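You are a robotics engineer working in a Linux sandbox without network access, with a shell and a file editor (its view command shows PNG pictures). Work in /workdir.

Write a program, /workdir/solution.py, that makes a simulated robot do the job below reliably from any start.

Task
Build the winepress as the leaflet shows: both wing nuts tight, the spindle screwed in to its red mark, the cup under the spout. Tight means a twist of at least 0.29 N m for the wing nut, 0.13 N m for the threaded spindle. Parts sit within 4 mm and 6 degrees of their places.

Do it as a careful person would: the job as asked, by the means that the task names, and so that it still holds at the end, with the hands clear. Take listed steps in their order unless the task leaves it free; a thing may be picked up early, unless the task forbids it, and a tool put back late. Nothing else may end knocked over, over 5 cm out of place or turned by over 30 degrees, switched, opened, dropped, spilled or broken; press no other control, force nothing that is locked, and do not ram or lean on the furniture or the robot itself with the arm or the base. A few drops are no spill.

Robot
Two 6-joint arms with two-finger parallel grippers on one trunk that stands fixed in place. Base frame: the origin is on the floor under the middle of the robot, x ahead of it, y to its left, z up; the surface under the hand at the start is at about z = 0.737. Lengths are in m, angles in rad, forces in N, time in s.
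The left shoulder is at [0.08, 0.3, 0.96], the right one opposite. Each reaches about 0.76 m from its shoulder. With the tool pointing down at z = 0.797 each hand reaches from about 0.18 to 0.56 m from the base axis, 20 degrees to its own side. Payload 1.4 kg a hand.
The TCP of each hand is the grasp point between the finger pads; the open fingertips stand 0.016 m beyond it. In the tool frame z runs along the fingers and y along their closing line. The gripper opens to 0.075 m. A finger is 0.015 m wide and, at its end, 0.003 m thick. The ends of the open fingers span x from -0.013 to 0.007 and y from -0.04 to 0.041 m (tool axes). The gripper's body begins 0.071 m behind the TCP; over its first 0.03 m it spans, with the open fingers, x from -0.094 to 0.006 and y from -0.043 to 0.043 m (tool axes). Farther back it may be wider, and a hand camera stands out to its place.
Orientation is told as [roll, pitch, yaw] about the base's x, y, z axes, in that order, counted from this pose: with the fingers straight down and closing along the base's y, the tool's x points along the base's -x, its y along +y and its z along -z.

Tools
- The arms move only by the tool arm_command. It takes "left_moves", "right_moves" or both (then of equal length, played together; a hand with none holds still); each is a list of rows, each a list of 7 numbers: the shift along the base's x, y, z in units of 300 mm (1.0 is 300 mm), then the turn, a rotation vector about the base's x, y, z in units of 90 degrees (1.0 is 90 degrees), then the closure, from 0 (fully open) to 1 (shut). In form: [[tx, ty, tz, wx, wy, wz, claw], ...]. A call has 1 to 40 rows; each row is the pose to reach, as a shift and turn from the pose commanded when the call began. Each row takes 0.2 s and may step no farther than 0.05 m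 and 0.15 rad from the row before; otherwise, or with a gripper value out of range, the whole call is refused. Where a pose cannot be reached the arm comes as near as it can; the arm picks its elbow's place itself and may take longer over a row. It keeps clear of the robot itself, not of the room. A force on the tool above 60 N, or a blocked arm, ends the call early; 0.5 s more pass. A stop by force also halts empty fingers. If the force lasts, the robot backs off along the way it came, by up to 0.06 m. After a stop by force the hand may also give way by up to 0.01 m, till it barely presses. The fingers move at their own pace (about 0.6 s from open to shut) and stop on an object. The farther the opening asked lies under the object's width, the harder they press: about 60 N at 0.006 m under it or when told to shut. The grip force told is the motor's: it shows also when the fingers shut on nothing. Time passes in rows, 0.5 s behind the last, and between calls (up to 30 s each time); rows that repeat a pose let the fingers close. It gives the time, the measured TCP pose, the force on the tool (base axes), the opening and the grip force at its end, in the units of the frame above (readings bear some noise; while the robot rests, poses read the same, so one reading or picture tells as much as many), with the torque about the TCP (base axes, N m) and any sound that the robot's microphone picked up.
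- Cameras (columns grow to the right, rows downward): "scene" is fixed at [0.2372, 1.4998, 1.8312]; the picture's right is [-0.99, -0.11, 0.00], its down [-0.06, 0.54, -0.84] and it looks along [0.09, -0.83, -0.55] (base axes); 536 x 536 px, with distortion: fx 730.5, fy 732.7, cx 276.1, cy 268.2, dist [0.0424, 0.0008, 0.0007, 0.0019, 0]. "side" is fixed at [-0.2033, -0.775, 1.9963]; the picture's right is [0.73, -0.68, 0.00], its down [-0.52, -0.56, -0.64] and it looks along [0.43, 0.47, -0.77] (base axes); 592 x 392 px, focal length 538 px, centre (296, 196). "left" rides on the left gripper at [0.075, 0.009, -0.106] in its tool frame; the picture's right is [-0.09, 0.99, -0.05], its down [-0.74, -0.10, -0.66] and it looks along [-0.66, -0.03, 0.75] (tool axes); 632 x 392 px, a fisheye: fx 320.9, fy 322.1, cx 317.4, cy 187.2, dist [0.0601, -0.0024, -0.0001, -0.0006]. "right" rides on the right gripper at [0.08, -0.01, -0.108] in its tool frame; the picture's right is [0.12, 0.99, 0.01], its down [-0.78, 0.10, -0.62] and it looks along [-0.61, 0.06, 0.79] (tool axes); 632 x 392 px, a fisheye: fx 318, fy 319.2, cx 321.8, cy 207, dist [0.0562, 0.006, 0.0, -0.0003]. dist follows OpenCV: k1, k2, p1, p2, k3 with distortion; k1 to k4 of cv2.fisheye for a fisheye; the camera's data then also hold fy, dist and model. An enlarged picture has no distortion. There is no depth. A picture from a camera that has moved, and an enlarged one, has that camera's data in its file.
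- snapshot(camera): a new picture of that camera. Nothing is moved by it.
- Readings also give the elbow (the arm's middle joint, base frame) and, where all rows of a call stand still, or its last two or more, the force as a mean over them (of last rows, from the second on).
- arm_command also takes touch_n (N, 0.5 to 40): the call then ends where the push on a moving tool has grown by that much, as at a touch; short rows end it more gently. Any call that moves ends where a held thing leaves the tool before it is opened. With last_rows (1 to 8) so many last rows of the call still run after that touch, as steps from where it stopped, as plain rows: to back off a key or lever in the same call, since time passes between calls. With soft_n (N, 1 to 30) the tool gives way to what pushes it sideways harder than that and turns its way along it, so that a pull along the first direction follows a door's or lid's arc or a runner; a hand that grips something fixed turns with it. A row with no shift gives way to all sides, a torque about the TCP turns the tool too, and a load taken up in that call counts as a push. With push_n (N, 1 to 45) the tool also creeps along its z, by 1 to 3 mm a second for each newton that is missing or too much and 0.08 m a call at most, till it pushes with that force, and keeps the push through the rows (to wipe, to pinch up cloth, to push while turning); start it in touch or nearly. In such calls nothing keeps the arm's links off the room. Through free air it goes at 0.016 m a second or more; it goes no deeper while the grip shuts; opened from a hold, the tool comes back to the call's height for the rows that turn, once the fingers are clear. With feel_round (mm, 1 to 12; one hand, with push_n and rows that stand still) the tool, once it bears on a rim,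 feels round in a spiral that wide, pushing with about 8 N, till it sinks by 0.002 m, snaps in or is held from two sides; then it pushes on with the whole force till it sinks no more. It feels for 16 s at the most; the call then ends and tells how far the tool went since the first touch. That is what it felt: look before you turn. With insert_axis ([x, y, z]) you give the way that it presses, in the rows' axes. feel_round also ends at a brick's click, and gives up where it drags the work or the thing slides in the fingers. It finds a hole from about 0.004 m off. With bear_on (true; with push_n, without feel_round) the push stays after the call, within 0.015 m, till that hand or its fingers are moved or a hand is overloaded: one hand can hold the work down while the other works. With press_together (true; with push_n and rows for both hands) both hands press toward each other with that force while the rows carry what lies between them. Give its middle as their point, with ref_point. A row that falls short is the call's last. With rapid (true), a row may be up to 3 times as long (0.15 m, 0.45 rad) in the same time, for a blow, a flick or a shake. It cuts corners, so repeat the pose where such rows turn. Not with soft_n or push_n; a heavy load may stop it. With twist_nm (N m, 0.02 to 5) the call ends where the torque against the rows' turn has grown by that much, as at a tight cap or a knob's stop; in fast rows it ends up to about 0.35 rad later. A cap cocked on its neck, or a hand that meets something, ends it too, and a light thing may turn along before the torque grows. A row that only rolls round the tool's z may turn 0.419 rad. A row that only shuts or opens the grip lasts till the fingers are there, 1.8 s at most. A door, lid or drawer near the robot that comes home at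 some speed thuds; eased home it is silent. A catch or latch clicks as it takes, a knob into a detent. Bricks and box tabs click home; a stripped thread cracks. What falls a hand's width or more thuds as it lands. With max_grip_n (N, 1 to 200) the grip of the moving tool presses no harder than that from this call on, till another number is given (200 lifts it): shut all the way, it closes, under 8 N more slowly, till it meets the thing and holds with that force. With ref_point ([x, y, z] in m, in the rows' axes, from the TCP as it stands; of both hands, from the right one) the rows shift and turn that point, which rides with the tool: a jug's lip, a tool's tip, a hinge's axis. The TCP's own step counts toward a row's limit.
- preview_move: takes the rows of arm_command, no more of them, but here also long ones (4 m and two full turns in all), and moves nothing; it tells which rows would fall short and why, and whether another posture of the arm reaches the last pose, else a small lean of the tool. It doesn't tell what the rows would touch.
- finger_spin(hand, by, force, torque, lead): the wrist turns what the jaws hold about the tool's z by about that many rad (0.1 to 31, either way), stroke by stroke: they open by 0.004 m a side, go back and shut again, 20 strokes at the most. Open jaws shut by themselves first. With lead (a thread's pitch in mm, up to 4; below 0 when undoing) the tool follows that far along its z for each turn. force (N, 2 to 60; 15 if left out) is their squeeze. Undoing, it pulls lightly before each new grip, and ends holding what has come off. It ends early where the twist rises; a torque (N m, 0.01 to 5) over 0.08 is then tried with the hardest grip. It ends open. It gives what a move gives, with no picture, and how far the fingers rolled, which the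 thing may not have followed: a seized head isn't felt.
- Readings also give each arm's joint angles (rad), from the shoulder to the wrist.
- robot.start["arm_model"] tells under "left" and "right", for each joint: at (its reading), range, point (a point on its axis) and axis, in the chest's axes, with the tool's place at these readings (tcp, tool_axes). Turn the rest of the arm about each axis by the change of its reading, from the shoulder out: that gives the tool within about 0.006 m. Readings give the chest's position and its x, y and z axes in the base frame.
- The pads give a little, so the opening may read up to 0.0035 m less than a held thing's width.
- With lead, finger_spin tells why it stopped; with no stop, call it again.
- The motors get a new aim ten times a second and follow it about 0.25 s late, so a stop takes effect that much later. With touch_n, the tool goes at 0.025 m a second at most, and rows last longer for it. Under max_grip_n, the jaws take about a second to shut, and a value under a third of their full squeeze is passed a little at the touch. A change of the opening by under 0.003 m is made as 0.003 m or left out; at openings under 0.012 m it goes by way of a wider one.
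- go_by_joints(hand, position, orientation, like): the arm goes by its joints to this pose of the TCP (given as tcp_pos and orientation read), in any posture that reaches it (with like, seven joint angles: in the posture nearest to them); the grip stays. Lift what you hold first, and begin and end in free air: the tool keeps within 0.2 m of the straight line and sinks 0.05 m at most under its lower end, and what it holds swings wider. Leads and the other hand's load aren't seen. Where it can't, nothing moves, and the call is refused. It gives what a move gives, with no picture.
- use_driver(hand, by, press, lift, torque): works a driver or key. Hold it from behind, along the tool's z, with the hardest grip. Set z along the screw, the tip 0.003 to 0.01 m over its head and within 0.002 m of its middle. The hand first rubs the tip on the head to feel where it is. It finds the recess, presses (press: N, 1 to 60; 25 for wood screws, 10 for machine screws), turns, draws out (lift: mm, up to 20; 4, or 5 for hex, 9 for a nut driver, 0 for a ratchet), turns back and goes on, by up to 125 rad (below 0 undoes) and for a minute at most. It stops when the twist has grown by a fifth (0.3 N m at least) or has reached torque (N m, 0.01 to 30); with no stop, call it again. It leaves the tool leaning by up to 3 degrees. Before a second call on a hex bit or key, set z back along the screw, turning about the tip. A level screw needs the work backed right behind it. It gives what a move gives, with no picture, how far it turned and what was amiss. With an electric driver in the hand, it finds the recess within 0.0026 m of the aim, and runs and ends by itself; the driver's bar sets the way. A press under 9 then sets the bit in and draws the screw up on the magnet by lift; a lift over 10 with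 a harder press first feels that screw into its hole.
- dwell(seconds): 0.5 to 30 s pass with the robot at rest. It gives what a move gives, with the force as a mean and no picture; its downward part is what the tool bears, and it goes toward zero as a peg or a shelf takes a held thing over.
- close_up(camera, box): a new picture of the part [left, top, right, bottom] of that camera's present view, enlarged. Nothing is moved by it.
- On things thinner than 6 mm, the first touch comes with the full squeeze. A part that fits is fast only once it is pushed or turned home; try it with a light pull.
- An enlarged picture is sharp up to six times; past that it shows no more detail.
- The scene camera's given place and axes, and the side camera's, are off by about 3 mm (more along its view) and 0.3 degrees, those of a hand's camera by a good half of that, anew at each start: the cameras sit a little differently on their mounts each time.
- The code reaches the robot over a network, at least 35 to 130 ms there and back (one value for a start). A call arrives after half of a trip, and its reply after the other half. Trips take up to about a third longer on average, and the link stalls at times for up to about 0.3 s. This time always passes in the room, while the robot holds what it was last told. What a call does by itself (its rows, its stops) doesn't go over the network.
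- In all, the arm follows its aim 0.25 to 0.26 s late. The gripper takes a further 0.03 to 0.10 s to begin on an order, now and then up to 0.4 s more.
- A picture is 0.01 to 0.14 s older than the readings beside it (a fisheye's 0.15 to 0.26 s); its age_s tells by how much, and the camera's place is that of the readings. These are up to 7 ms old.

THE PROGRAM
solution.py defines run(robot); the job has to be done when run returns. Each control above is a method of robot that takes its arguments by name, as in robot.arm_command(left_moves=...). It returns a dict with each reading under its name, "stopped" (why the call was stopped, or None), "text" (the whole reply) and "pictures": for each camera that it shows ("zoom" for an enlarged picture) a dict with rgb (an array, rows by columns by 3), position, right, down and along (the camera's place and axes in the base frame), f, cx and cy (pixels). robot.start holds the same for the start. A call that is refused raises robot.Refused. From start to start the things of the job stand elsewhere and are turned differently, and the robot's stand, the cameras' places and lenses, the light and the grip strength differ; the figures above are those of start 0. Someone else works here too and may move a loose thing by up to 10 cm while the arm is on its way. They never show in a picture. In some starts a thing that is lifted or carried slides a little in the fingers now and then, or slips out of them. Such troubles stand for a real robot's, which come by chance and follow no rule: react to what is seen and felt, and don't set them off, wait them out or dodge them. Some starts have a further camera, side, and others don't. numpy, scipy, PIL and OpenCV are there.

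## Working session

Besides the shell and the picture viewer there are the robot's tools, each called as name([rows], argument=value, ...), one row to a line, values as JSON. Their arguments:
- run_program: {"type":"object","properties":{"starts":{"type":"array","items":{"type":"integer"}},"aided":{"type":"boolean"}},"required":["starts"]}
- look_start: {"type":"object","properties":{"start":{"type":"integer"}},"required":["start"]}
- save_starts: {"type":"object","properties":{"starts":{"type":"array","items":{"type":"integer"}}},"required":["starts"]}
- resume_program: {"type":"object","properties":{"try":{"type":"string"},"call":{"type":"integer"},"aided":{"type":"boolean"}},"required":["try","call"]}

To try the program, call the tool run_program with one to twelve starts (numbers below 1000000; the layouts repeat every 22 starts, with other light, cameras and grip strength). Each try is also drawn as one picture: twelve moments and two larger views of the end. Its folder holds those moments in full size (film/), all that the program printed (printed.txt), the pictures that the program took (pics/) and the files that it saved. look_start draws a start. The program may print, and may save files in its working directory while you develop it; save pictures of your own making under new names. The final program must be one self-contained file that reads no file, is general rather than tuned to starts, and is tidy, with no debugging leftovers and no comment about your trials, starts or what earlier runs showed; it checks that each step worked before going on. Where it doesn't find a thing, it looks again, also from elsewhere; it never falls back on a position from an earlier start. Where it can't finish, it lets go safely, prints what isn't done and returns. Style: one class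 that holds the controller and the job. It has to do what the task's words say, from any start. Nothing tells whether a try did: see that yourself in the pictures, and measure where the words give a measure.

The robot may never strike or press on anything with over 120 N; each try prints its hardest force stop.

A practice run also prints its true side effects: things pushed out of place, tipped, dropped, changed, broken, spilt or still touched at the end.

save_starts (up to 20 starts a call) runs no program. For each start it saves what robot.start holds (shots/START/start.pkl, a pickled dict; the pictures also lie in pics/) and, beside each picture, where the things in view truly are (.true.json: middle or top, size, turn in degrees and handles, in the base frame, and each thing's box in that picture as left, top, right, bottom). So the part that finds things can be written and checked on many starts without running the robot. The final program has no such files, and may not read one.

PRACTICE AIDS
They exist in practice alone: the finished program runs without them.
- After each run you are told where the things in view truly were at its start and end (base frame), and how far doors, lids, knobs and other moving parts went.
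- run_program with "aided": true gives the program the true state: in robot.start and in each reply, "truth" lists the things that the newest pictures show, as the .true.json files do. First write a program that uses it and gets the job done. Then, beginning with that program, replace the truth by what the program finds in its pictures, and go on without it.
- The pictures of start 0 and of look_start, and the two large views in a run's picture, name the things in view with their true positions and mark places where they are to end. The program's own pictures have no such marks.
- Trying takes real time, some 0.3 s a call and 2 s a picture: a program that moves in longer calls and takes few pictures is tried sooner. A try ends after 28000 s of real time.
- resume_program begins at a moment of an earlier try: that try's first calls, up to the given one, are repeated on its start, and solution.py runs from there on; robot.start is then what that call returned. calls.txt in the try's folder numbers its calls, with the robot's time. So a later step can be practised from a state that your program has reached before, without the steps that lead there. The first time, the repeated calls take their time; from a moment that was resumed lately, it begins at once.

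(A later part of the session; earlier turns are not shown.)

```bash
cd /workdir && cat src/00_head.py src/10_geometry.py src/20_parts.py
```

```text
"""Builds the winepress."""
import contextlib
import dataclasses
import functools
import itertools
import math

import cv2
import numpy as np
from numpy.linalg import norm
from scipy.linalg import block_diag
from scipy.spatial.transform import Rotation

PI, DEG, MM = math.pi, math.pi / 180, 1e-3
UP = np.array([0.0, 0.0, 1.0])

# Typical colours of the materials; None where it depends on what lies behind.
COLOURS = {"unknown": None, "steel": (140, 137, 125), "green": (122, 143, 109), "red": (140, 50, 46),
           "mark": (200, 70, 45), "beech": (175, 140, 92), "rack": (160, 124, 74), "board": (140, 110, 70),
           "cream": (197, 192, 172), "enamel": (120, 119, 109), "brass": (150, 120, 38), "black": (58, 57, 55),
           "paper": (206, 202, 190), "dark": (62, 61, 57)}
PAINT = {name: index for index, name in enumerate(COLOURS)}
# ---------------------------------------------------------------- poses

def rot(vector):
    """Rotation matrix of a rotation vector."""
    return cv2.Rodrigues(np.asarray(vector, float))[0]


def rotvec(matrix):
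    """Rotation vector of a rotation matrix."""
    skew = np.array([matrix[2, 1] - matrix[1, 2], matrix[0, 2] - matrix[2, 0], matrix[1, 0] - matrix[0, 1]]) / 2
    sine, cosine = norm(skew), (matrix[0, 0] + matrix[1, 1] + matrix[2, 2] - 1) / 2
    if cosine < -0.99:
        return Rotation.from_matrix(matrix[:3, :3]).as_rotvec()
    return skew * (math.atan2(sine, cosine) / sine if sine > 1e-12 else 1.0)


def pose(at=(0, 0, 0), axes=None):
    """4x4 pose from a place and a rotation matrix."""
    result = np.eye(4)
    result[:3, 3] = at
    if axes is not None:
        result[:3, :3] = axes
    return result


def turn(x=0.0, y=0.0, z=0.0):
    """Pose that only turns, by a rotation vector."""
    return pose(axes=rot([x, y, z]))


def inv(frame):
    return pose(-frame[:3, :3].T @ frame[:3, 3], frame[:3, :3].T)


def carry(frame, points):
    """Points given in a frame, expressed in the frame's parent."""
    return np.asarray(points) @ frame[:3, :3].T + frame[:3, 3]


def shifted(frame, by):
    return pose(frame[:3, 3] + by, frame[:3, :3])


def nudged(frame, twist):
    """The frame after a small shift and turn along its own axes."""
    return frame @ pose(twist[:3], rot(twist[3:]))


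def offset(frame, other):
    """The shift and turn, in the frame's own axes, that lead to the other frame."""
    step = inv(frame) @ other
    return np.r_[step[:3, 3], rotvec(step)]


def swung(frame, point, angle):
    """The frame after a turn about the upright through a point."""
    return pose(point) @ turn(z=angle) @ pose(-point) @ frame


def line(first, last, step):
    """Poses from just after the first up to the last, at most a step (m) or a matching turn apart."""
    twist = offset(first, last)
    count = int(max(norm(twist[:3]) / step, norm(twist[3:]) / min(0.145, 8 * step))) + 1
    return [nudged(first, twist * (k + 1) / count) for k in range(count)]


def unit(vector):
    return vector / (norm(vector, axis=-1, keepdims=True) + 1e-12)


def wrap(angle, period=2 * PI):
    return (angle + period / 2) % period - period / 2


def heading(vector):
    return math.atan2(vector[1], vector[0])


# ---------------------------------------------------------------- shapes (in millimetres)

class Solid:
    """A convex piece of a shape, or a hole in it: bounding planes and sampled sharp edges."""

    def __init__(self, colour, foot, head, z0, z1, frame=None, radii=None, rims=(True, True)):
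        self.colour, self.radii, self.span = colour, radii, (z0, z1)
        self.frame = np.eye(4) if frame is None else frame
        low, high = np.c_[foot, np.full(len(foot), z0)], np.c_[head, np.full(len(head), z1)]
        sides = unit(np.cross(np.roll(low, -1, 0) - low, high - low))
        self.normals = np.r_[sides, [-UP, UP]] @ self.frame[:3, :3].T
        self.levels = np.sum(self.normals * carry(self.frame, np.r_[low, low[:1], high[:1]]), 1)
        self.corners = carry(self.frame, np.r_[low, high])
        edges = [np.zeros((0, 6))]
        for ring, sharp in zip((low, high), rims):
            if sharp and radii:
                edges.append(self.circle(norm(ring[0, :2]), ring[0, 2]))
            elif sharp:
                edges += map(self.line, ring, np.roll(ring, -1, 0))
        if not radii:
            edges += map(self.line, low, high)
        self.edges = self.placed(np.vstack(edges))

    @staticmethod
    def line(first, last):
        length = norm(last - first)
        count = int(1.73 * length ** 0.6) + 1
        parts = (np.arange(count)[:, None] + 0.5) / count
        return np.c_[first + parts * (last - first), np.tile(unit(last - first), (count, 1))]

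    @staticmethod
    def circle(radius, z):
        angle = np.linspace(0, 2 * PI, int(9.7 * radius ** 0.6), endpoint=False)
        cos, sin, zero = np.cos(angle), np.sin(angle), 0 * angle
        return np.c_[radius * cos, radius * sin, zero + z, -sin, cos, zero]

    def placed(self, edges):
        return np.c_[carry(self.frame, edges[:, :3]), edges[:, 3:] @ self.frame[:3, :3].T]

    def contour(self, eye):
        """Points and directions of the two lines at which a round side turns away from the eye."""
        eye = carry(inv(self.frame), eye)
        (r0, r1), (z0, z1) = self.radii, self.span
        cosine = (r0 + (r1 - r0) * (eye[2] - z0) / (z1 - z0)) / (norm(eye[:2]) + 1e-9)
        if abs(cosine) > 0.95 or z1 - z0 < 2:
            return np.zeros((0, 6))
        lines = []
        for angle in heading(eye) + np.array([1, -1]) * math.acos(cosine):
            out = np.array([math.cos(angle), math.sin(angle), 0])
            lines.append(self.line(r0 * out + z0 * UP, r1 * out + z1 * UP))
        return self.placed(np.vstack(lines))


def rectangle(x, y):
    """Corners of a rectangle; x and y are each a half width or a pair of bounds."""
    (x0, x1), (y0, y1) = [(-side, side) if np.isscalar(side) else sorted(side) for side in (x, y)]
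    return [(x0, y0), (x1, y0), (x1, y1), (x0, y1)]


def box(colour, x, y, z, frame=None, **more):
    return Solid(colour, rectangle(x, y), rectangle(x, y), *z, frame, **more)


def rod(colour, radius, z, frame=None, **more):
    """A cylinder, or with two radii a cone, along z."""
    radii = (radius, radius) if np.isscalar(radius) else radius
    angle = np.linspace(0, 2 * PI, 12 if radii[0] < 15 else 36, endpoint=False)
    circle = np.c_[np.cos(angle), np.sin(angle)]
    return Solid(colour, radii[0] * circle, radii[1] * circle, *z, frame, radii, **more)


class Shape:
    """A union of convex solids, less holes."""

    def __init__(self, solids, holes=()):
        self.solids, self.holes = list(solids), list(holes)
        pieces = self.solids + self.holes
        self.normals = np.vstack([piece.normals for piece in pieces]).astype(np.float32)
        self.levels = np.concatenate([piece.levels for piece in pieces]).astype(np.float32)
        self.firsts = np.cumsum([0] + [len(piece.levels) for piece in pieces[:-1]])
        self.outward = np.concatenate([np.full(len(piece.levels), 1 if piece in self.solids else -1, np.float32)
                                       for piece in pieces])
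        self.colours = np.array([PAINT[solid.colour] for solid in self.solids])
        self.edges = np.vstack([piece.edges for piece in pieces])
        self.corners = np.vstack([solid.corners for solid in self.solids])
        skin = np.vstack([np.linspace(*np.split(solid.corners, 2), 7).reshape(-1, 3) for solid in self.solids]
                         + [solid.edges[:, :3] for solid in self.solids])
        self.skin = skin[np.unique(np.round(skin / 12), axis=0, return_index=True)[1]]
        self.low, self.high = self.corners.min(0), self.corners.max(0)
        self.middle = (self.low + self.high) / 2
        self.radius = norm(self.corners - self.middle, axis=1).max()

    def cast(self, eye, rays, shrink):
        """For each ray: how far it goes to the surface, the colour there and which face it meets."""
        room = self.levels - shrink * self.outward - self.normals @ eye.astype(np.float32)
        rate = rays.astype(np.float32) @ self.normals.T
        rate[rate == 0] = 1e-9
        reach = room / rate
        fronts = np.where(rate < 0, reach, -np.inf)
        enter = np.maximum.reduceat(fronts, self.firsts, 1)
        leave = np.minimum.reduceat(np.where(rate > 0, reach, np.inf), self.firsts, 1)
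        count = len(self.solids)
        hit = enter[:, :count]
        for hole in range(count, len(self.firsts)):
            hit = np.where((enter[:, [hole]] <= hit + 0.02) & (hit < leave[:, [hole]]), leave[:, [hole]], hit)
        hit = np.where((hit < leave[:, :count] - 0.02) & (hit > 0), hit, np.inf)
        depth = hit.min(1)
        face = np.abs(reach - np.minimum(depth, 1e9)[:, None]).argmin(1)
        return depth, self.colours[hit.argmin(1)], self.normals[face] * self.outward[face, None]

    def distance(self, points):
        """A lower bound of each point's distance from the shape; negative inside."""
        beyond = points.astype(np.float32) @ self.normals.T - self.levels
        beyond[:, (self.outward < 0) & (np.abs(self.normals[:, 2]) > 0.99)] = -np.inf  # holes count as open at both ends
        outside = np.maximum.reduceat(beyond, self.firsts, 1)
        nearest = outside[:, :len(self.solids)].min(1)
        return np.maximum(nearest, -outside[:, len(self.solids):].min(1)) if self.holes else nearest


class Body:
    """Something with a pose, given in the frame of its parent if it has one."""

    def __init__(self, name, shape=None, local=None, parent=None, scale=MM):
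        self.name, self.shape, self.parent, self.scale = name, shape, parent, scale
        self.local = np.eye(4) if local is None else local

    @property
    def pose(self):
        return self.local if self.parent is None else self.parent.pose @ self.local

    @property
    def at(self):
        return self.pose[:3, 3]

    @property
    def middle(self):
        return self.point(self.shape.middle)

    @property
    def radius(self):
        return self.shape.radius * self.scale

    def point(self, millimetres):
        return carry(self.pose, np.asarray(millimetres) * self.scale)

    def spot(self, x, y, z, yaw=0.0):
        """A frame that is fixed to the body, at a place given in its millimetres."""
        return Body("spot", None, pose(np.array([x, y, z]) * self.scale) @ turn(z=yaw), self)

    def attach(self, parent):
        """Changes the parent and keeps the place."""
        self.local = self.pose if parent is None else inv(parent.pose) @ self.pose
        self.parent = parent

    def skin(self, frame):
        """Points all over the body, if it stood at the frame."""
        return carry(frame, self.shape.skin * self.scale)

    def distance(self, points, within=0.06):
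        """How far points are from the body; beyond the given distance only from the box around it."""
        local = carry(inv(self.pose), points) / self.scale
        result = np.maximum(self.shape.low - local, local - self.shape.high).max(1)
        near = result * self.scale < within
        if near.any():
            result[near] = self.shape.distance(local[near])
        return result * self.scale


def cast(bodies, eye, rays, shrink=0.0):
    """What rays from the eye meet first: depth, index of the colour and surface normal."""
    depth, colour, normal = np.full(len(rays), np.inf), np.zeros(len(rays), int), np.zeros((len(rays), 3))
    for body in bodies:
        aimed = np.flatnonzero(norm(np.cross(rays, body.middle - eye), axis=1) < body.radius)
        if len(aimed):
            frame = body.pose
            far, paint, facing = body.shape.cast(carry(inv(frame), eye) / body.scale,
                                                 rays[aimed] @ frame[:3, :3], shrink)
            first = far * body.scale < depth[aimed]
            depth[aimed[first]], colour[aimed[first]] = far[first] * body.scale, paint[first]
            normal[aimed[first]] = facing[first] @ frame[:3, :3].T
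    return depth, colour, normal
# ---------------------------------------------------------------- the kit (in millimetres, at its nominal size)

BOARD_TOP, TRAY_TOP, SHOULDER, STUD_TOP, POST_Y, CUP_X = 11.5, 61.8, 185.0, 211.5, 92.0, -122.0
SLOT_RADIUS, SLOT_FLOOR, FOOT_HEIGHT, STAVE_LENGTH = 56.0, 4.0, 18.0, 75.0
CONE_TOP, TOP_HEIGHT, GROOVE = 84.0, 15.2, 9.0
BEAM_HEIGHT, BUSH_TOP, RED_MARK, HANDLE_Z = 13.7, 23.8, 25.0, 94.0
RACK_PLACES = [(x, y, 6.0) for x in (-30, 30) for y in (-90, -45, 0, 45, 90)]
TOP_RIM, NO_RIMS = {"rims": (False, True)}, {"rims": (False, False)}


def press_shape():
    """Board, tray and posts. The origin is on the table, under the middle of the tray; the spout points to -x."""
    solids = [box("board", (-159.5, 93.8), 134.3, (0, BOARD_TOP)),
              rod("board", 26.3, (0, BOARD_TOP + 0.2), pose((CUP_X, 0, 0)), **TOP_RIM),
              rod("cream", 29.2, (0, BOARD_TOP + 0.1), pose((CUP_X, 0, 0)), **TOP_RIM),
              box("cream", 85, 125, (58, TRAY_TOP), rims=(True, False)),
              box("cream", (81.5, 85), 125, (TRAY_TOP, 70), **TOP_RIM),
              box("cream", (-105.8, -85), 11.2, (58, TRAY_TOP))]
    for side in (1, -1):
        post = pose((0, side * POST_Y, 0))
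        solids += [box("cream", 85, (side * 121.5, side * 125), (TRAY_TOP, 70), **TOP_RIM),
                   box("cream", (-85, -81.5), (side * 11.2, side * 125), (TRAY_TOP, 70), **TOP_RIM),
                   box("cream", (-105.8, -81.5), (side * 7.8, side * 11.2), (TRAY_TOP, 70), **TOP_RIM),
                   rod("steel", 10, (TRAY_TOP, 74), post, rims=(True, False)),
                   rod("steel", (10, 6), (74, 84), post, **NO_RIMS),
                   rod("steel", 6, (84, SHOULDER), post, **TOP_RIM),
                   rod("steel", 3.9, (SHOULDER, STUD_TOP), post, **TOP_RIM)]
        solids += [rod("red", (11.5, 8), (BOARD_TOP, 58), pose((x, side * 105, 0))) for x in (65, -65)]
        solids += [rod("steel", 5.3, (BOARD_TOP, 15.3), pose((x, side * 120, 0)), **TOP_RIM) for x in (-145.2, -100.2)]
    return Shape(solids)


def slot_frame(index):
    """A slot's floor in the foot ring: x runs along the slot, y outward."""
    return turn(z=index * 36 * DEG) @ pose((0, SLOT_RADIUS, SLOT_FLOOR))


def foot_shape():
    solids = [rod("red", 68.6, (0, FOOT_HEIGHT))]
    for end in (1, -1):
        solids += [box("red", (end * 64, end * 100.7), (side * 11.1, side * 16.8), (0, 11.7)) for side in (1, -1)]
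        solids.append(box("red", (end * 64, end * 81), 11.1, (0, 11.7)))
    slots = [box("red", 13.3, 5.3, (0, FOOT_HEIGHT - SLOT_FLOOR), slot_frame(k), **TOP_RIM) for k in range(10)]
    return Shape(solids, [rod("red", 46.3, (0, FOOT_HEIGHT))] + slots)


def nut_shape():
    wing = [(6.5, 4), (14.2, 6), (20.8, 14), (20.8, 18.8), (18, 22), (13, 21.5), (6.5, 12)]
    wings = [Solid("brass", wing, wing, -2, 2, turn(z=angle) @ turn(x=PI / 2)) for angle in (0, PI)]
    return Shape([rod("brass", (8.8, 7), (0, 12.5))] + wings, [rod("brass", 4.1, (0, 12.5))])


def spindle_shape():
    return Shape([rod("steel", 5.85, (0, RED_MARK), rims=(True, False)), rod("mark", 6, (RED_MARK, 29.8)),
                  rod("steel", 5.85, (29.8, 85), **NO_RIMS), rod("steel", 10, (85, 101.3)),
                  rod("black", 5.8, (-28.2, 28.2), pose((0, 0, HANDLE_Z)) @ turn(y=PI / 2))])


SHAPES = {
    "press": press_shape(), "foot ring": foot_shape(), "wing nut": nut_shape(), "spindle": spindle_shape(),
    "stave": Shape([box("beech", 13, 5, (0.4, STAVE_LENGTH - 0.4))]),
    "rack": Shape([box("rack", 55, 112, (0, 20))],
                  [box("rack", 14, 6, (0, 14), pose(place), **TOP_RIM) for place in RACK_PLACES]),
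    "full rack": Shape([box("rack", 55, 112, (0, 20))]
                       + [box("beech", 13, 5, (0, STAVE_LENGTH), pose(place), **TOP_RIM) for place in RACK_PLACES]),
    "top ring": Shape([rod("red", 68.5, (0, 15.2))], [rod("red", 46.4, (0, 15.2))]),
    "plate": Shape([rod("beech", 43.9, (0, 15.5)), rod("steel", 12.9, (15.5, 58))]),
    "beam": Shape([box("red", 107.9, 13.9, (0, 13.6)), rod("brass", 13.3, (13.6, 23.8))],
                  [rod("red", 7.6, (0, 23.8))] + [rod("red", 4.4, (0, 13.6), pose((x, 0, 0))) for x in (POST_Y, -POST_Y)]),
    "cup": Shape([rod("enamel", (23.9, 26), (0, 41.6))], [rod("enamel", 23.8, (3, 41.6), **TOP_RIM)]),
    "block": Shape([box("rack", 28, 28, (0, 36))]),
    "leaflet": Shape([Solid("paper", *[[(0, 0), (215, 0), (160, 278)]] * 2, -223, 223, turn(x=PI / 2))]),
    "table": Shape([box("green", (-260, 400), 640, (-30, 0))]),
    "trunk": Shape([box("dark", (-200, 178), 450, (-900, -97)), rod("dark", 50, (-110, 900), pose((-50, 0, 0)))]
                   + [rod("dark", 68, (-110, 50), pose((60, y, 0))) for y in (300, -300)]),
}

COUNTS = {"stave": 10, "wing nut": 2}

# How a part may be tipped (degrees about x and y) as it lies on the table, and over how much of a turn to look for it.
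TIPPED = {"wing nut": [(98, 0), (116, 0), (0, 0)], "spindle": [(87.3, 0)], "stave": [(90, 0), (0, 90), (0, 0)],
          "block": [(0, 0), (90, 0)]}
PERIOD = {"press": PI / 2, "leaflet": PI / 2, "top ring": 0, "plate": 0, "cup": 0, "wing nut": 2 * PI, "spindle": 2 * PI}


def rests(name, scale):
    """The poses in which a part may lie on the table with its middle over the origin."""
    for x, y in TIPPED.get(name, [(0, 0)]):
        frame = turn(x * DEG, y * DEG)
        middle = carry(frame, SHAPES[name].middle) * (name != "leaflet")
        yield shifted(frame, -scale * np.r_[middle[:2], carry(frame, SHAPES[name].corners)[:, 2].min()])


# ---------------------------------------------------------------- the gripper (in millimetres, tool axes)

# Sections of a finger: z, its span along x, and how far its inner and outer faces lie beyond the opening.
FINGER = [(16, -5, 4.9, 0, 2.9), (-9, -28, 5.2, 0.6, 7.1), (-42, -57.5, 5.6, 2.7, 20.2), (-54, -80, 5.8, 3.4, 24.8),
          (-66, -94, 6, 4, 26)]


def finger_solids(opening, sections=FINGER):
    solids = []
    for side in (1, -1):
        cuts = [rectangle((x0, x1), (side * (opening / 2 + inner), side * (opening / 2 + outer)))
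                for _, x0, x1, inner, outer in sections]
        solids += [Solid("dark", cuts[k + 1], cuts[k], sections[k + 1][0], sections[k][0], rims=(False, k == 0))
                   for k in range(len(sections) - 1)]
    return solids


@functools.lru_cache(None)
def gripper_shape(opening):
    return Shape(finger_solids(opening) + [box("dark", (-94, 6), 43, (-87, -66)),
                                           rod("dark", 29, (-200, -87), pose((-44, 0, 0)))])


@functools.lru_cache(None)
def gripper_balls(opening):
    """Balls (x, y, z, radius; in metres) that fill the gripper."""
    balls, sections = [], np.array(FINGER[::-1])
    for z in (14.6, 10.5, 6, 0, -8, -18, -32, -52):
        x0, x1, inner, outer = [np.interp(z, sections[:, 0], column) for column in sections[:, 1:].T]
        radius = (outer - inner) / 2
        balls += [(x, side * (opening / 2 + inner + radius), z, radius)
                  for x in np.linspace(x0 + radius, x1 - radius, 4) for side in (1, -1)]
    balls += [(x, y, -76, 14) for x in (-82, -56, -30, -6) for y in (-31, 0, 31)]
    balls += [(-44, 0, z, 32) for z in (-105, -140, -175)] + [(-78, 0, -100, 17)]
    return np.array(balls) * MM
```

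```bash
cd /workdir && cat src/30_vision.py
```

```text
# ---------------------------------------------------------------- pictures

def tone(rgb):
    """Log colour as (red against green, yellow against blue, brightness): light only shifts it."""
    logs = np.log(np.asarray(rgb, np.float32) + 10)
    return logs @ np.array([[1, 0.4, 0.12], [-1, 0.4, 0.12], [0, -0.8, 0.12]], np.float32)


TONES = np.array([tone(rgb) if rgb else np.full(3, np.nan) for rgb in COLOURS.values()])


class View:
    """One picture, with its lens and the body that carries the camera."""

    def __init__(self, picture, carrier, mount):
        self.picture, self.carrier, self.mount = picture, carrier, mount
        self.rgb = cv2.GaussianBlur(picture["rgb"].astype(np.float32), (0, 0), 0.7)
        self.tones = tone(cv2.GaussianBlur(self.rgb, (0, 0), 1.0))
        self.size = np.array(self.rgb.shape[1::-1])
        self.focal = np.array([picture["f"], picture.get("fy", picture["f"])])
        self.centre = np.array([picture["cx"], picture["cy"]]) - 0.5

    @property
    def pose(self):
        return self.carrier.pose @ self.mount

    @property
    def eye(self):
        return self.pose[:3, 3]

    def kept(self, frame):
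        """The same view, with its hand fixed at the pose."""
        return View(self.picture, Body("hand", self.carrier.shape, frame), self.mount)

    def sees(self, scene):
        return scene + [self.carrier] * (self.carrier.shape is not None and self.carrier not in scene)

    def lens(self, local):
        """Pixels of points given in the camera's axes."""
        model, k = self.picture.get("model"), self.picture.get("dist")
        if model == "fisheye":
            side = np.hypot(local[..., :1], local[..., 1:2]) + 1e-12
            angle = np.minimum(np.arctan2(side, local[..., 2:]), 1.6)
            square = angle * angle
            flat = local[..., :2] * (angle / side * (1 + square * (k[0] + square * (k[1] + square * (k[2] + square * k[3])))))
        else:
            flat = local[..., :2] / np.maximum(local[..., 2:], 1e-4)
            if model == "radial":
                square = np.sum(flat ** 2, -1, keepdims=True)
                skew = np.array([k[3], k[2]])
                flat = flat * (np.polyval([k[4], k[1], k[0], 1], square) + 2 * (flat @ skew)[..., None]) + skew * square
        return flat * self.focal + self.centre

    def project(self, points):
        return self.lens(carry(inv(self.pose), points))

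    def rays(self, pixels):
        """Unit directions in the room of the given pixels."""
        flat = (pixels - self.centre) / self.focal
        for _ in range(8):
            side = norm(flat, axis=-1, keepdims=True) + 1e-12
            fisheye = self.picture.get("model") == "fisheye"
            local = np.concatenate([flat, side / np.tan(side) if fisheye else np.ones_like(side)], -1)
            flat = flat + 0.9 * (pixels - self.lens(local)) / self.focal
        return unit(local) @ self.pose[:3, :3].T

    def inside(self, pixels, margin=2):
        return np.all((pixels > margin) & (pixels < self.size - 1 - margin), -1)

    def sample(self, pixels, image=None):
        grid = np.clip(pixels, -5, 5000).astype(np.float32)
        return cv2.remap(self.rgb if image is None else image, grid, None, cv2.INTER_LINEAR,
                         borderMode=cv2.BORDER_REPLICATE)


class Outline:
    """The edges of a body that a view should show, and the change of colour due across each."""

    def __init__(self, view, body, scene, most=500):
        self.view, self.body = view, body
        eye, shape = view.eye, body.shape
        local_eye = carry(inv(body.pose), eye) / body.scale
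        edges = np.vstack([shape.edges] + [s.contour(local_eye) for s in shape.solids if s.radii])
        points, along = body.point(edges[:, :3]), edges[:, 3:] @ body.pose[:3, :3].T
        rays, far = unit(points - eye), norm(points - eye, axis=1)
        across = np.cross(rays, along)
        keep = np.flatnonzero(view.inside(view.project(points)) & (norm(across, axis=1) > 0.25) & (far > 0.05))
        keep = keep[cast(scene, eye, rays[keep], 0.25)[0] > far[keep] - 0.1 * MM]
        if len(keep) > most:
            keep = keep[np.linspace(0, len(keep) - 1, most).astype(int)]
        points, across, far = points[keep], unit(across[keep]), far[keep]
        aside = across * np.maximum(0.7 * MM, 1.2 * far / view.focal[0])[:, None]
        (far0, paint0, face0), (far1, paint1, face1) = [cast(scene, eye, unit(points + way * aside - eye))
                                                        for way in (-1, 1)]
        jump = np.abs(np.minimum(far0, 9) - np.minimum(far1, 9)) > 12 * norm(aside, axis=1)
        real = (paint0 != paint1) | (np.sum(face0 * face1, 1) < 0.7) | jump
        self.local, self.across = edges[keep[real], :3], across[real]
        self.change = (TONES[paint1] - TONES[paint0])[real]
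        self.plain = (paint0 == paint1)[real]
        mirror = ((paint0 == PAINT["steel"]) | (paint1 == PAINT["steel"]))[real]
        self.known = norm(np.nan_to_num(self.change), axis=1) > np.where(mirror, 0.55, 0.2)
        self.change[~self.known] = 0
        self.pixels = view.project(points[real])
        direction = unit(view.project(points[real] + 1e-4 * along[keep[real]]) - self.pixels)
        self.normal = direction[:, ::-1] * [1, -1]
        gain = np.sum(self.normal * (view.project(points[real] + 1e-4 * self.across) - self.pixels), 1) / 1e-4
        self.normal *= np.sign(gain)[:, None]
        self.gain = np.abs(gain)  # pixels to the metre
        self.found = self.worth = self.match = None

    def __len__(self):
        return len(self.local)

    def likeness(self, change):
        """How well measured changes of tone (points by samples by 3) agree with the expected ones: 0 to 1."""
        due = self.change[:, None, :]
        part = np.sum(change * due, -1) / (np.sum(due * due, -1) + 1e-6)
        size = np.sum(change * change, -1)
        aligned = part ** 2 * np.sum(due * due, -1) / (size + 1e-6)
        coloured = np.clip(1.4 * part, 0, 1) * aligned
        some = size / (size + 0.07 ** 2)
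        grey = np.where(self.plain[:, None], np.exp(-(change[..., 0] / 0.4) ** 2), 1)
        return np.where(self.known[:, None], np.maximum(coloured, 0.04 * some), 0.45 * some * grey)

    def search(self, reach):
        """Finds the likeliest edges within the reach (m) on both sides of each point."""
        half = int(np.clip(reach * np.median(self.gain), 3, 70)) + 3
        steps = np.arange(-half, half + 1)
        line = self.pixels[:, None] + steps[:, None] * self.normal[:, None]
        along = self.normal[:, None, ::-1] * [1, -1]
        rgb = sum(self.view.sample(line + way * along) for way in (-2, 0, 2)) / 3
        slope = norm(rgb[:, 2:] - rgb[:, :-2], axis=-1)
        before, here, after = slope[:, :-2], slope[:, 1:-1], slope[:, 2:]
        tones = tone(rgb)
        worth = self.likeness(tones[:, 4:] - tones[:, :-4])
        worth *= (here > before) & (here >= after) & (here > 4) & self.view.inside(line[:, 2:-2])
        place = steps[2:-2] + 0.5 * (after - before) / np.maximum(2 * here - before - after, 1e-3)
        best = np.argsort(-worth, 1)[:, :6]
        self.found, self.worth = np.take_along_axis(place, best, 1), np.take_along_axis(worth, best, 1)

    def misfit(self, blur):
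        """For each point: where it is, how its misfit changes as it moves, the misfit (px) and its weight."""
        points = self.body.point(self.local)
        probes = self.view.project(points[:, None] + 1e-5 * np.r_[np.zeros((1, 3)), np.eye(3)])
        sideways = np.sum((probes - self.pixels[:, None]) * self.normal[:, None], -1)
        slope = (sideways[:, 1:] - sideways[:, :1]) / 1e-5
        gaps = self.found - sideways[:, :1]
        spread = np.hypot(0.8, blur * self.gain)
        votes = self.worth * np.exp(-0.5 * np.minimum((gaps / spread[:, None]) ** 2, 60))
        total = votes.sum(1)
        self.match = total / (total + 0.15)
        miss = np.sum(votes * gaps, 1) / (total + 1e-9)
        return points, slope, miss, self.match / spread ** 2 / (1 + len(self) / 100)


def spread(shift, tilt, frame=np.eye(4)):
    """Covariance of a body's pose from its uncertainties along (mm) and about (degrees) the axes of a frame in it."""
    axes = block_diag(*[frame[:3, :3]] * 2)
    axes[:3, 3:] = np.cross(frame[:3, 3], frame[:3, :3].T).T
    return axes @ np.diag(np.r_[np.ones(3) * shift * MM, np.ones(3) * tilt * DEG] ** 2) @ axes.T


def level_spread(body, shift, yaw, loose=0.2):
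    """Covariance, in its own axes, of a body that can slide and turn on a level surface."""
    return spread([shift, shift, loose], [loose, loose, yaw], inv(body.pose) @ pose(body.middle))


def equations(outlines, free, blur):
    """Normal equations of the edge misfits in the poses of the free bodies; the last unknown is the size."""
    matrix, vector = np.zeros((6 * len(free) + 1,) * 2), np.zeros(6 * len(free) + 1)
    for outline in outlines:
        points, slope, miss, weight = outline.misfit(blur)
        rows = np.zeros((len(points), len(vector)))
        for link, sign in ((outline.body, 1), (outline.view.carrier, -1)):
            while link is not None:
                if link in free:
                    frame, first = link.pose, 6 * free.index(link)
                    rows[:, first:first + 3] += sign * slope @ frame[:3, :3]
                    rows[:, first + 3:first + 6] += sign * np.cross(points - frame[:3, 3], slope) @ frame[:3, :3]
                link = link.parent
        rows[:, -1] = np.sum(slope * (points - outline.body.at), 1)
        matrix += rows.T @ (rows * weight[:, None])
        vector += rows.T @ (miss * weight)
    return matrix, vector


def fit(pairs, free, doubts, scene, reach, first=None, lean=0.0, resize=0.0, sized=()):
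    """Moves the free bodies until the edges of each (view, body) pair meet the picture.

    They are held to their first poses, plus the lean, by the covariances in doubts. The sized ones may grow or shrink together.
    Returns the final outlines and the covariance of all unknowns."""
    first = first or [body.local for body in free]
    stiffness = np.linalg.inv(block_diag(*doubts, resize ** 2) + 1e-14 * np.eye(6 * len(free) + 1))
    grown, matrix, outlines = 0.0, 0 * stiffness, []
    rounds = max(2, math.ceil(math.log(reach / MM) / math.log(2.5)) + 1)
    for wide in np.geomspace(reach, MM, rounds):
        outlines = [Outline(view, body, view.sees(scene + [body] * (body not in scene))) for view, body in pairs]
        outlines = [outline for outline in outlines if len(outline) > 5]
        for outline in outlines:
            outline.search(1.3 * wide)
        for blur in wide * np.array([0.6, 0.5, 0.4, 0.3, 0.3, 0.3]):
            matrix, vector = equations(outlines, free, blur)
            strayed = np.concatenate([offset(start, body.local) for start, body in zip(first, free)] + [[grown]])
            step = np.linalg.solve(matrix + stiffness, vector - stiffness @ (strayed - lean))
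            for k, body in enumerate(free):
                body.local = nudged(body.local, step[6 * k:6 * k + 6])
            for body in sized:
                body.scale *= 1 + step[-1]
            grown += step[-1]
    return outlines, np.linalg.inv(matrix + stiffness)


def matched(outlines, body=None):
    """The share of the edges, of one body or of all, that the pictures bear out."""
    matches = [outline.match for outline in outlines if body in (None, outline.body)]
    return float(np.concatenate(matches).mean()) if matches else 0.0


def moments(tones, weight=1.0):
    """Tones with their squares and a one, all weighted."""
    square = np.einsum("...k,...k", tones, tones)[..., None]
    return (np.concatenate([tones, square, np.ones_like(square)], -1) * weight).astype(np.float32)


def agreement(seen, due):
    """How alike each seen pattern of tones (as moments) is to the one due, apart from the light: up to 1."""
    sums = moments(due).T @ seen
    means = sums / (sums[:, 4:, 4:] + 1e-6)
    seen_mean, due_mean = means[:, 4, :3], means[:, :3, 4]
    both = np.trace(means[:, :3, :3], axis1=1, axis2=2) - np.sum(seen_mean * due_mean, 1)
    seen_size, due_size = means[:, 4, 3] - np.sum(seen_mean ** 2, 1), means[:, 3, 4] - np.sum(due_mean ** 2, 1)
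    return both / np.sqrt(np.abs(due_size * (seen_size + 0.06 * due_size)) + 1e-7)


def patches(view, bodies, scene, count=400):
    """Points on and about the bodies with the tone that each should show."""
    rng = np.random.default_rng(0)
    points = np.vstack([body.point(body.shape.edges[rng.integers(len(body.shape.edges), size=count), :3])
                        + rng.normal(0, 0.002 + 0.08 * body.radius, (count, 3)) for body in bodies])
    rays = unit(rng.permutation(points[view.inside(view.project(points))])[:count] - view.eye)
    depth, paint, _ = cast(view.sees(scene), view.eye, rays)
    plain = (paint != PAINT["unknown"]) & (paint != PAINT["dark"])
    return view.eye + rays[plain] * depth[plain, None], TONES[paint[plain]]


def align(views, bodies, mover, doubt, scene, rounds=7):
    """Moves one body, within its covariance, to where the pictures' colours fit the bodies best; tells how well."""
    samples = [(view, *patches(view, bodies, scene)) for view in views if bodies]
    samples = [(view, carry(inv(mover.pose), points), due) for view, points, due in samples if len(points) > 40]
    if not samples:
        return 0.0
    rng, mean, stiffness = np.random.default_rng(0), np.zeros(6), np.linalg.inv(doubt)
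    for _ in range(rounds):
        twists = rng.multivariate_normal(mean, doubt, 200)
        turns, scores = Rotation.from_rotvec(twists[:, 3:]).as_matrix(), []
        for view, local, due in samples:
            if mover is view.carrier:
                moved = (local - twists[:, None, :3]) @ turns
            else:
                moved = local @ turns.transpose(0, 2, 1) + twists[:, None, :3]
            pixels = view.lens(carry(inv(view.pose) @ mover.pose, moved).astype(np.float32))
            scores.append(agreement(moments(view.sample(pixels, view.tones)), due))
        score = np.average(scores, 0, [len(due) for _, _, due in samples])
        best = twists[np.argsort(0.001 * np.sum(twists @ stiffness * twists, 1) - score)[:16]]
        mean, doubt = best.mean(0), np.cov(best.T) + 0.15 * doubt
    mover.local = nudged(mover.local, mean)
    return float(score.max())


def contrast(change):
    """Changes of tone as two of hue and one of any kind, in which slight ones count nearly as much as stark ones."""
    hue, light = change[..., :2], change[..., 2:]
    size = norm(np.concatenate([hue, np.maximum(light, -0.5 * light)], -1), axis=-1, keepdims=True)
    return np.concatenate([hue, size], -1) * size / (size ** 2 + 0.15 ** 2)


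def presence(view, part, scene):
    """How well a picture bears out the change that a part makes to a scene: up to 1."""
    points, due = patches(view, [part], scene + [part])
    behind = cast(view.sees(scene), view.eye, unit(points - view.eye))[1]
    bare = TONES[np.where(behind > 0, behind, PAINT["green"])]
    beside = np.all(due == bare, 1)
    if beside.sum() < 20:
        return 0.0
    change = view.sample(view.project(points)[None], view.tones) - bare
    return float(agreement(moments(contrast(change - np.median(change[0, beside], 0))), contrast(due - bare))[0])


class Chart:
    """The tones that several views show in the cells of a grid, at the table's height and in layers above it."""

    CELL, LAYER, CORNER, COUNTS = 0.004, 0.01, np.array([0.0, -1.0]), (280, 500)

    def __init__(self, views, level, hidden):
        cells = np.stack(np.mgrid[:9, :self.COUNTS[0], :self.COUNTS[1]], -1).reshape(-1, self.COUNTS[1], 3)
        points = np.dstack([cells[..., 1:] * self.CELL + self.CORNER, cells[..., 0] * self.LAYER + level])
        tones, total = 0, 0
        for view in views:
            coarse = np.stack(np.mgrid[2:view.size[1]:4, 2:view.size[0]:4][::-1], -1)
            clear = np.isinf(cast(view.sees(hidden), view.eye, view.rays(coarse.reshape(-1, 2)))[0])
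            clear = cv2.erode(clear.reshape(coarse.shape[:2]).astype(np.float32), np.ones((3, 3)))
            clear = cv2.resize(clear, tuple(view.size)) * (view.rgb.max(-1) > 6)
            clear *= np.clip(-cv2.blur(np.minimum(view.tones[..., 0], 0), (45, 45)) / 0.2, 0.3, 1) ** 2  # less in glare
            pixels = view.project(points)
            weight = view.sample(pixels, clear) * view.inside(pixels) * (0.5 / norm(points - view.eye, axis=-1)) ** 4
            seen = view.sample(pixels, view.tones)
            ground = seen[80:190, 120:360][weight[80:190, 120:360] > 0]
            if len(ground) > 300:
                green = np.median(ground[ground[:, 0] <= np.percentile(ground[:, 0], 60)], 0)
                tones, total = tones + (seen - green) * weight[..., None], total + weight
        shape = (9, *self.COUNTS, -1)
        self.tones, self.known = (tones / (total[..., None] + 1e-6)).reshape(shape), np.minimum(total / 0.03, 1).reshape(shape)
        self.places = points[:self.COUNTS[0]]
        for within in (0.15, 0.1, 0.1):  # tones count from the green round about, whatever the light there
            self.green = (norm(self.tones[0], axis=-1) < within) & (self.known[0, ..., 0] > 0.1)
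            sums = cv2.GaussianBlur(moments(self.tones[0], self.green[..., None]), (0, 0), 9)
            self.tones -= sums[..., :3] / (sums[..., 4:] + 0.1)
        self.open = np.ones(self.COUNTS, bool)  # the cells that are still to be searched

    def top(self):
        """Places on the green table top."""
        mask = cv2.morphologyEx(self.green.astype(np.uint8), cv2.MORPH_OPEN, np.ones((9, 9), np.uint8))
        _, labels, stats, middles = cv2.connectedComponentsWithStats(mask)
        large = (stats[:, cv2.CC_STAT_AREA] > 600) & (np.abs(middles[:, 0] * self.CELL + self.CORNER[1]) < 0.7)
        return self.places[large[labels] & (mask > 0)]

    def erase(self, cells):
        self.open &= ~cells
        self.known[:, cells] = 0

    def under(self, body, margin):
        """The cells that a body covers."""
        cells = norm(self.places - body.middle, axis=-1) < body.radius + margin
        cells[cells] = body.distance(self.places[cells] + 0.006 * UP, margin) < margin
        return cells

    def guesses(self, name, rest, scale, count):
        """The likeliest (score, pose) pairs of a part that lies in the open cells."""
        part = Body(name, SHAPES[name], rest, scale=scale)
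        rng, skin = np.random.default_rng(0), part.skin(part.pose)
        points = rng.choice(skin[skin[:, 2] < 0.085], 150) + rng.normal(0, 0.005 + 0.08 * part.radius, (150, 3))
        depth, paint, _ = cast([part], 5 * UP, unit(points - 5 * UP))
        low = depth > 4.905
        points, paint = points[low], paint[low]
        layers = np.round(np.clip((5 - depth[low]) / self.LAYER, 0, 8)).astype(int)
        due = contrast(TONES[np.where(paint > 0, paint, PAINT["green"])] - TONES[PAINT["green"]])
        # Beside the part, the table shows in at least one of the layers up to the part's height.
        greenest = norm(self.tones[:layers.max() + 1], axis=-1).argmin(0)[None, ..., None]
        seen = moments(contrast(self.tones), self.known)
        seen = np.r_[seen, np.take_along_axis(seen, greenest, 0)].reshape(-1, 5)
        layers[paint == 0] = 9
        stride = 1 + int(part.radius / 0.065)
        busy = cv2.blur(self.known[0, ..., 0] * ~self.green, (int(1.5 * part.radius / self.CELL),) * 2) > 0.03
        cells = np.argwhere((self.open & busy)[::stride, ::stride]) * stride
        period = PERIOD.get(name, PI)
        yaws = np.arange(0, period + 1e-6, np.clip(0.012 / part.radius, 0.12, 0.5)) - period / 2
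        scores, strides = np.zeros((len(yaws), len(cells))), np.array([self.COUNTS[1], 1])
        for row, yaw in enumerate(yaws):
            steps = np.round(carry(turn(z=yaw), points)[:, :2] / self.CELL).astype(int) @ strides
            pattern = seen.take((cells @ strides)[:, None] + steps + layers * self.green.size, 0, mode="clip")
            on, beside = [(points_of / points_of.sum()).astype(np.float32) @ pattern for points_of in (paint > 0, paint == 0)]
            bare = self.green.take((cells @ strides)[:, None] + steps[paint > 0], mode="clip").mean(1)
            scores[row] = (agreement(pattern, due) * (on[:, 4] * beside[:, 4]) ** 0.3 * (1 - bare ** 2)
                           - 0.3 * norm(beside[:, :2], axis=1) / (beside[:, 4] + 1e-3))
        found = []
        while len(found) < count and scores.size and scores.max() > 0.1:
            row, best = np.unravel_index(scores.argmax(), scores.shape)
            found.append((scores.max(), pose(self.places[tuple(cells[best])]) @ turn(z=yaws[row]) @ part.local))
            near = norm(cells - cells[best], axis=1) * self.CELL < 0.01 + 0.4 * part.radius
            scores[np.ix_(np.abs(wrap(yaws - yaws[row], period + 1e-6)) <= period / 8, near)] = 0
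        return found
```

```bash
cd /workdir && cat src/60_seeing.py
```

```text
    # ------------------------------------------------------------ finding things

    @property
    def scene(self):
        return self.things + [self.table]

    def place_views(self, shots, reads):
        """Fits each of the survey's (arm, view) shots to the press on its own; returns the views that show it."""
        press, good = self.press, []
        shown = [len(patches(view, [press], self.scene)[0]) / norm(view.eye - press.at) for _, view in shots]
        beliefs = [(arm.errors, arm.doubt, arm.read) for arm in self.arms]
        for k in list(np.argsort(shown)[::-1]) * 2:
            arm, view = shots[k]
            if view not in good:
                arm.stand_at(reads[k])
                hand, wide = view.carrier, arm.hand_doubt() + spread(7, 1)
                hand.local = arm.hand.pose
                score = align([view], [press], hand, wide, self.scene, 9)
                if score > 0.4 and matched(fit([(view, press)], [hand], [wide], self.scene, 0.012)[0]) > 0.42:
                    good.append(view)
                    arm.learn(hand.local, spread(6, 0.7))
        for arm, (errors, doubt, read) in zip(self.arms, beliefs):
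            arm.believe(errors, doubt)
            arm.stand_at(read)
        return good

    def register(self, shots):
        """Finds the press in the survey's shots, and with it the table, the kit's size and the arms' errors."""
        views = [view for _, view in shots]
        hands = [view.carrier for view in views]
        reads = [hand.local for hand in hands]
        chart = Chart(views, self.table.at[2], [])
        chart.open = np.all(np.abs(chart.places[..., :2] - [0.52, 0]) < [0.25, 0.33], -1)
        for _, guess in chart.guesses("press", *rests("press", MM), MM, 8):
            self.press.local = guess
            for hand, read in zip(hands, reads):
                hand.local = read
            good = self.place_views(shots, reads)
            if len(good) >= len(views) / 2:
                break
            self.note("no press at", guess[:3, 3], len(good))
        else:
            raise Failed("the press was not found")
        joints = [arm.inverse(read) for (arm, _), read in zip(shots, reads)]
        priors = [(arm.errors.copy(), arm.doubt.copy()) for arm in self.arms]
        for reach in (0.006, 0.005, 0.003):
            rows = [np.vstack([owner.influence(angles)[:, 6:] * (owner is arm) for (owner, _), angles in zip(shots, joints)])
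                    for arm in self.arms]
            doubt = block_diag(*[spread(1.2, 0.3)] * len(views)) + sum(
                some @ prior[6:, 6:] @ some.T for some, (_, prior) in zip(rows, priors))
            back = sum(some @ (mean - arm.errors)[6:] for some, (mean, _), arm in zip(rows, priors, self.arms))
            believed = [arm.place(angles) for (arm, _), angles in zip(shots, joints)]
            outlines, _ = fit([(view, self.press) for view in good], [self.press] + hands,
                              [spread(30, [0.03, 0.03, 5]), doubt], self.scene, reach,
                              [self.press.local] + believed, np.r_[np.zeros(6), back, 0], 0.05, [self.press])
            seen = np.concatenate([offset(start, hand.local) for start, hand in zip(believed, hands)]) - back
            for arm, some, (mean, prior) in zip(self.arms, rows, priors):
                gain = prior[:, 6:] @ some.T @ np.linalg.inv(doubt + block_diag(*[spread(1, 0.2)] * len(views)))
                arm.believe(mean + gain @ seen, prior)
        for arm, some in zip(self.arms, rows):
            arm.distrust(0.005)  # from here on the press is the datum, wherever it truly stands
            prior, noise = arm.doubt, block_diag(*[spread(1.6, 0.36)] * len(views))
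            gain = prior[:, 6:] @ some.T @ np.linalg.inv(some @ prior[6:, 6:] @ some.T + noise)
            arm.believe(arm.errors, prior - 0.985 * gain @ some @ prior[6:])
        self.scale = self.press.scale
        self.note("press", len(good), self.press.at.round(3).tolist(), round(self.scale / MM, 3))

    def best_views(self, views, body, count=3):
        """The views that show most of a body from nearest by."""
        shown = [len(Outline(view, body, view.sees(self.scene + [body]), 150)) / norm(view.eye - body.middle) for view in views]
        return [views[k] for k in np.argsort(shown)[::-1][:count] if shown[k] > 0.3 * max(shown)]

    def appraise(self, part, views, least):
        """Fits a part, from about where it is put, to the views; tells how sure it is to be there (up to 2), if above the least."""
        views, scene = self.best_views(views, part), self.scene + [part]
        if align(views, [part], part, level_spread(part, 5, min(25, 0.6 / part.radius)), scene, 5) < max(0.3, least - 0.8):
            return 0.0
        views = [view.kept(view.carrier.pose) for view in views]
        outlines, _ = fit([(view, part) for view in views], [part] + [view.carrier for view in views],
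                          [level_spread(part, 4, 8)] + [spread(1.5, 0.01)] * len(views), scene, max(0.005, 0.05 * part.radius),
                          resize=0.05 * (part.name == "leaflet"), sized=[part])
        inside = min(thing.distance(0.8 * part.skin(part.pose) + 0.2 * part.middle).min() for thing in self.things)
        if not outlines or inside < -0.002 - 0.03 * part.radius:
            return 0.0
        shown = max(len(outline) / len(Outline(outline.view, part, [part])) for outline in outlines)
        weights = [len(outline) for outline in outlines]
        self.detail = (np.average([presence(outline.view, part, self.scene) for outline in outlines], weights=weights), matched(outlines), shown)  # dev
        return min(1.0, shown + 0.2) * (np.average([presence(outline.view, part, self.scene) for outline in outlines], weights=weights)
                                        + matched(outlines))

    def find(self, name, views, chart, known=(), best=0.55):
        """Looks for a part in poses known from before and in the open cells of a chart; adds it to the things."""
        scale = 0.96 * MM if name == "leaflet" else self.scale
        guesses = [guess for rest in rests(name, scale) for guess in chart.guesses(name, rest, scale, 6)]
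        found = None
        scores = []  # dev
        for guess in [*known, *[guess for _, guess in sorted(guesses, key=lambda guess: -guess[0])[:8]]]:
            part = Body(name, SHAPES[name], guess, scale=scale)
            if best < 1.3 or norm(part.middle - found.middle) < 0.015:
                score = self.appraise(part, views, best)
                score -= 0.2 * sum(missed == name and norm(place - part.middle) < 0.02 for missed, place in self.misses)
                scores.append((score, part.middle))  # dev
                if score > best:
                    best, found = score, part
        if found:
            self.note(name, round(best, 2), round(max([s for s, at in scores if norm(at - found.middle) > 0.03] + [0]), 2), found.middle.round(3).tolist(), end="; ")
            self.things.append(found)
            chart.erase(chart.under(found, 0.008))
        return found

    def chart(self, views):
        """A chart of the table top within reach, less the things that are known."""
        chart = Chart(views, self.table.at[2], self.things)
        places = carry(inv(self.press.pose), chart.places)[..., :2]
        chart.erase(np.any((places < self.bounds[0] + [0, 0.03]) | (places > self.bounds[1] - 0.02), -1))
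        chart.open &= np.min([norm((chart.places - arm.base)[..., :2], axis=-1) for arm in self.arms], 0) < 0.92
        for thing in self.things:
            chart.erase(chart.under(thing, 0.004))
        return chart

    def find_fixtures(self, views):
        """Finds the table top, the leaflet and the rack with its staves."""
        top = carry(inv(self.press.pose), Chart(views, self.table.at[2], self.things).top())[:, :2]
        (front, right), (back, left) = np.percentile(top, [0.2, 99.8], axis=0)
        self.bounds = np.array([[front, min(right, -left)], [back, max(left, -right)]])
        self.table.shape = Shape([box("green", *self.bounds.T / MM, (-30, 0))])
        chart = self.chart(views)
        rack = self.find("full rack", views, chart)
        if not rack:
            raise Failed("the rack was not found")
        rack.name, rack.shape = "rack", SHAPES["rack"]
        self.things += [Body("stave", SHAPES["stave"], pose(self.scale * np.array(place)), rack, self.scale)
                        for place in RACK_PLACES]

    def take_stock(self, views):
        """Finds anew all that lies loose on the table."""
        loose = [thing for thing in self.things if thing.parent is None and thing.name not in ("press", "rack", "leaflet")]
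        self.things = [thing for thing in self.things if thing not in loose]
        for names in (("leaflet", "foot ring", "top ring", "beam", "plate"), ("block", "cup", "stave", "wing nut", "spindle")):
            chart = self.chart(views)
            for name in names:
                for _ in range(COUNTS.get(name, 1) - len(self.named(name))):
                    self.find(name, views, chart, [thing.pose for thing in loose if thing.name == name])

    def true_mount(self, arm, views):
        """Corrects the camera's place on the hand by where it shows the fingers, open at the start and shut in the views."""
        fingers, start = Body("fingers"), self.robot.start
        pictures = [(start["pictures"][arm.name], start[arm.name + "_width"])] + [(view.picture, arm.opening) for view in views]
        pairs = [(View(picture, Body("camera"), arm.mount), Body("jaws", Shape(finger_solids(opening / MM)), parent=fingers))
                 for picture, opening in pictures]
        fit(pairs, [fingers], [spread(2, 0.1)], [], 0.005)
        arm.mount = inv(fingers.local) @ arm.mount
        for view in views + [arm.camera]:
            view.mount = arm.mount

    def survey(self):
        """Looks over the table with both hands' cameras, each time from somewhat other places."""
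        first, shots = not self.named("rack"), []
        for arm in self.arms:
            self.rest(arm, 0.4)
            self.open(arm, 0.004)
        for arm in self.arms:
            for posture in ((0.4, 0, 1.76), (-0.15, 0, 1.76), (-0.75, 0.1, 1.55), (-0.5, 0.65, 0.8), (0.15, 0.65, 0.85)):
                swing, shoulder, elbow = posture + self.random.uniform(-0.1, 0.1, 3) * [2, 1, 1] * bool(self.surveys)
                joints = np.array([arm.side * swing, shoulder, elbow, *self.REST[3:]])
                if first or self.gaps(arm.balls(joints, arm.opening)).min() > 0.025:
                    self.travel(arm, joints)
                    view = self.shoot(arm) if first else self.get_bearings(arm)
                    shots.append((arm, view.kept(arm.read if first else arm.hand.pose)))
            self.rest(arm)
            if not self.surveys:
                self.true_mount(arm, [view for owner, view in shots if owner is arm])
        self.surveys += 1
        if first:
            self.register(shots)
            self.find_fixtures([view for _, view in shots])
        self.take_stock([view for _, view in shots])

    def look_closer(self, part):
        """Finds a loose part anew, about where it is thought to be, in views from nearby; returns it."""
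        arm, views = min(self.arms, key=lambda arm: norm(arm.base - part.middle)), []
        for aside in (-0.4, 0.4):
            hands = [arm.stance(part.middle, heading(part.middle - arm.base) + aside, dip * DEG, far)
                     for dip in (35, 45, 55, 65, 75) for far in (0.22, 0.26, 0.3, 0.36)]
            self.travel(arm, min(hands, key=lambda hand: self.strain(arm, [hand], arm.opening) + 5 * norm(hand[:3, 3] - part.middle)))
            views.append(self.get_bearings(arm).kept(arm.hand.pose))
        self.things.remove(part)
        chart = self.chart(views)
        chart.open &= norm(chart.places - part.middle, axis=-1) < 0.13
        found = self.find(part.name, views, chart, [part.pose], 0.9)
        if not found:
            self.misses.append((part.name, part.middle))
            raise Failed(f"the {part.name} is not seen from nearby")
        return found

    def named(self, name):
        return [thing for thing in self.things if thing.name == name]

    # ------------------------------------------------------------ looking closely

    def shoot(self, arm, about=None, radius=0.0):
        """A new view from an arm's camera, enlarged to a ball about a point if one is given."""
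        if about is None:
            picture = self.robot.snapshot(camera=arm.name)["pictures"][arm.name]
        else:
            lens = arm.camera
            half = np.clip(lens.focal[0] * radius / norm(about - lens.eye), 55, 190)
            middle = np.clip(lens.project(about), half, lens.size - half)
            picture = self.robot.close_up(camera=arm.name, box=[*map(float, np.r_[middle - half, middle + half])])
            picture = picture["pictures"]["zoom"]
        return View(picture, arm.hand, arm.mount)

    def look(self, views, doubts, marks=(), reach=0.005, sure=0.45):
        """Fits the hands, and the bodies within their doubts, to fresh views; the marks stand fast.

        Tells how well the first body fits. Unless that is as good as sure, it is searched for farther afield."""
        hands, shown, tries = [arm.hand for arm in self.arms], [*doubts, *marks], []
        free, scene = hands + list(doubts), self.scene + hands
        before = [body.local for body in free]
        spins = range(30, 180, 30) if shown[0].name in THREADS and shown[0].parent is self.press else []
        for wide, spin in [(0, 0), (1, 0), (2.5, 0)] + [(0, spin) for spin in spins]:
            first = [local @ turn(z=spin * DEG * (body is shown[0])) for body, local in zip(free, before)]
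            spreads = [arm.hand_doubt() + spread(2 * wide, 0) for arm in self.arms]
            spreads += [doubt * (1 + wide) ** 2 for doubt in doubts.values()]
            for body, local in zip(free, first):
                body.local = local
            for view in views * bool(wide):
                align([view], [body for body in shown if body.parent is not view.carrier], view.carrier,
                      spreads[hands.index(view.carrier)], scene)
            if wide and doubts:
                align(views, [body for body in shown if free[-1] in (body, body.parent)], free[-1], spreads[-1], scene)
            outlines, left = fit(list(itertools.product(views, shown)), free, spreads, scene, reach, first)
            scores = matched(outlines, shown[0]), matched(outlines)
            tries.append((sum(scores) - 0.02 * wide - 0.07 * bool(spin), wide, scores[0], left, [body.local for body in free]))
            self.outlines = outlines if tries[-1][0] >= max(t[0] for t in tries) else self.outlines  # dev
            if min(scores) > sure:
                break
        _, wide, score, left, poses = max(tries, key=lambda entry: entry[0])
        for body, local in zip(free, poses):
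            body.local = local
        for arm, block in zip(self.arms, (slice(0, 6), slice(6, 12))):
            arm.distrust(2 * wide * MM)
            arm.learn(arm.hand.local, left=left[block, block])
        self.tries = [(round(t[2] * 100), round((t[0] - t[2] + 0.02 * t[1]) * 100)) for t in tries]  # dev
        return score

    def get_bearings(self, arm):
        """Finds anew where the hand is, from a full view of the press; returns the view."""
        view, wide = self.shoot(arm), arm.hand_doubt() + spread(3, 0.7)
        align([view], [self.press], arm.hand, wide, self.scene, 6)
        outlines, left = fit([(view, self.press)], [arm.hand], [wide], self.scene, 0.006)
        if matched(outlines) > 0.35:
            arm.learn(arm.hand.local, left[:6, :6])
        arm.loosen(1.0)
        return view
```

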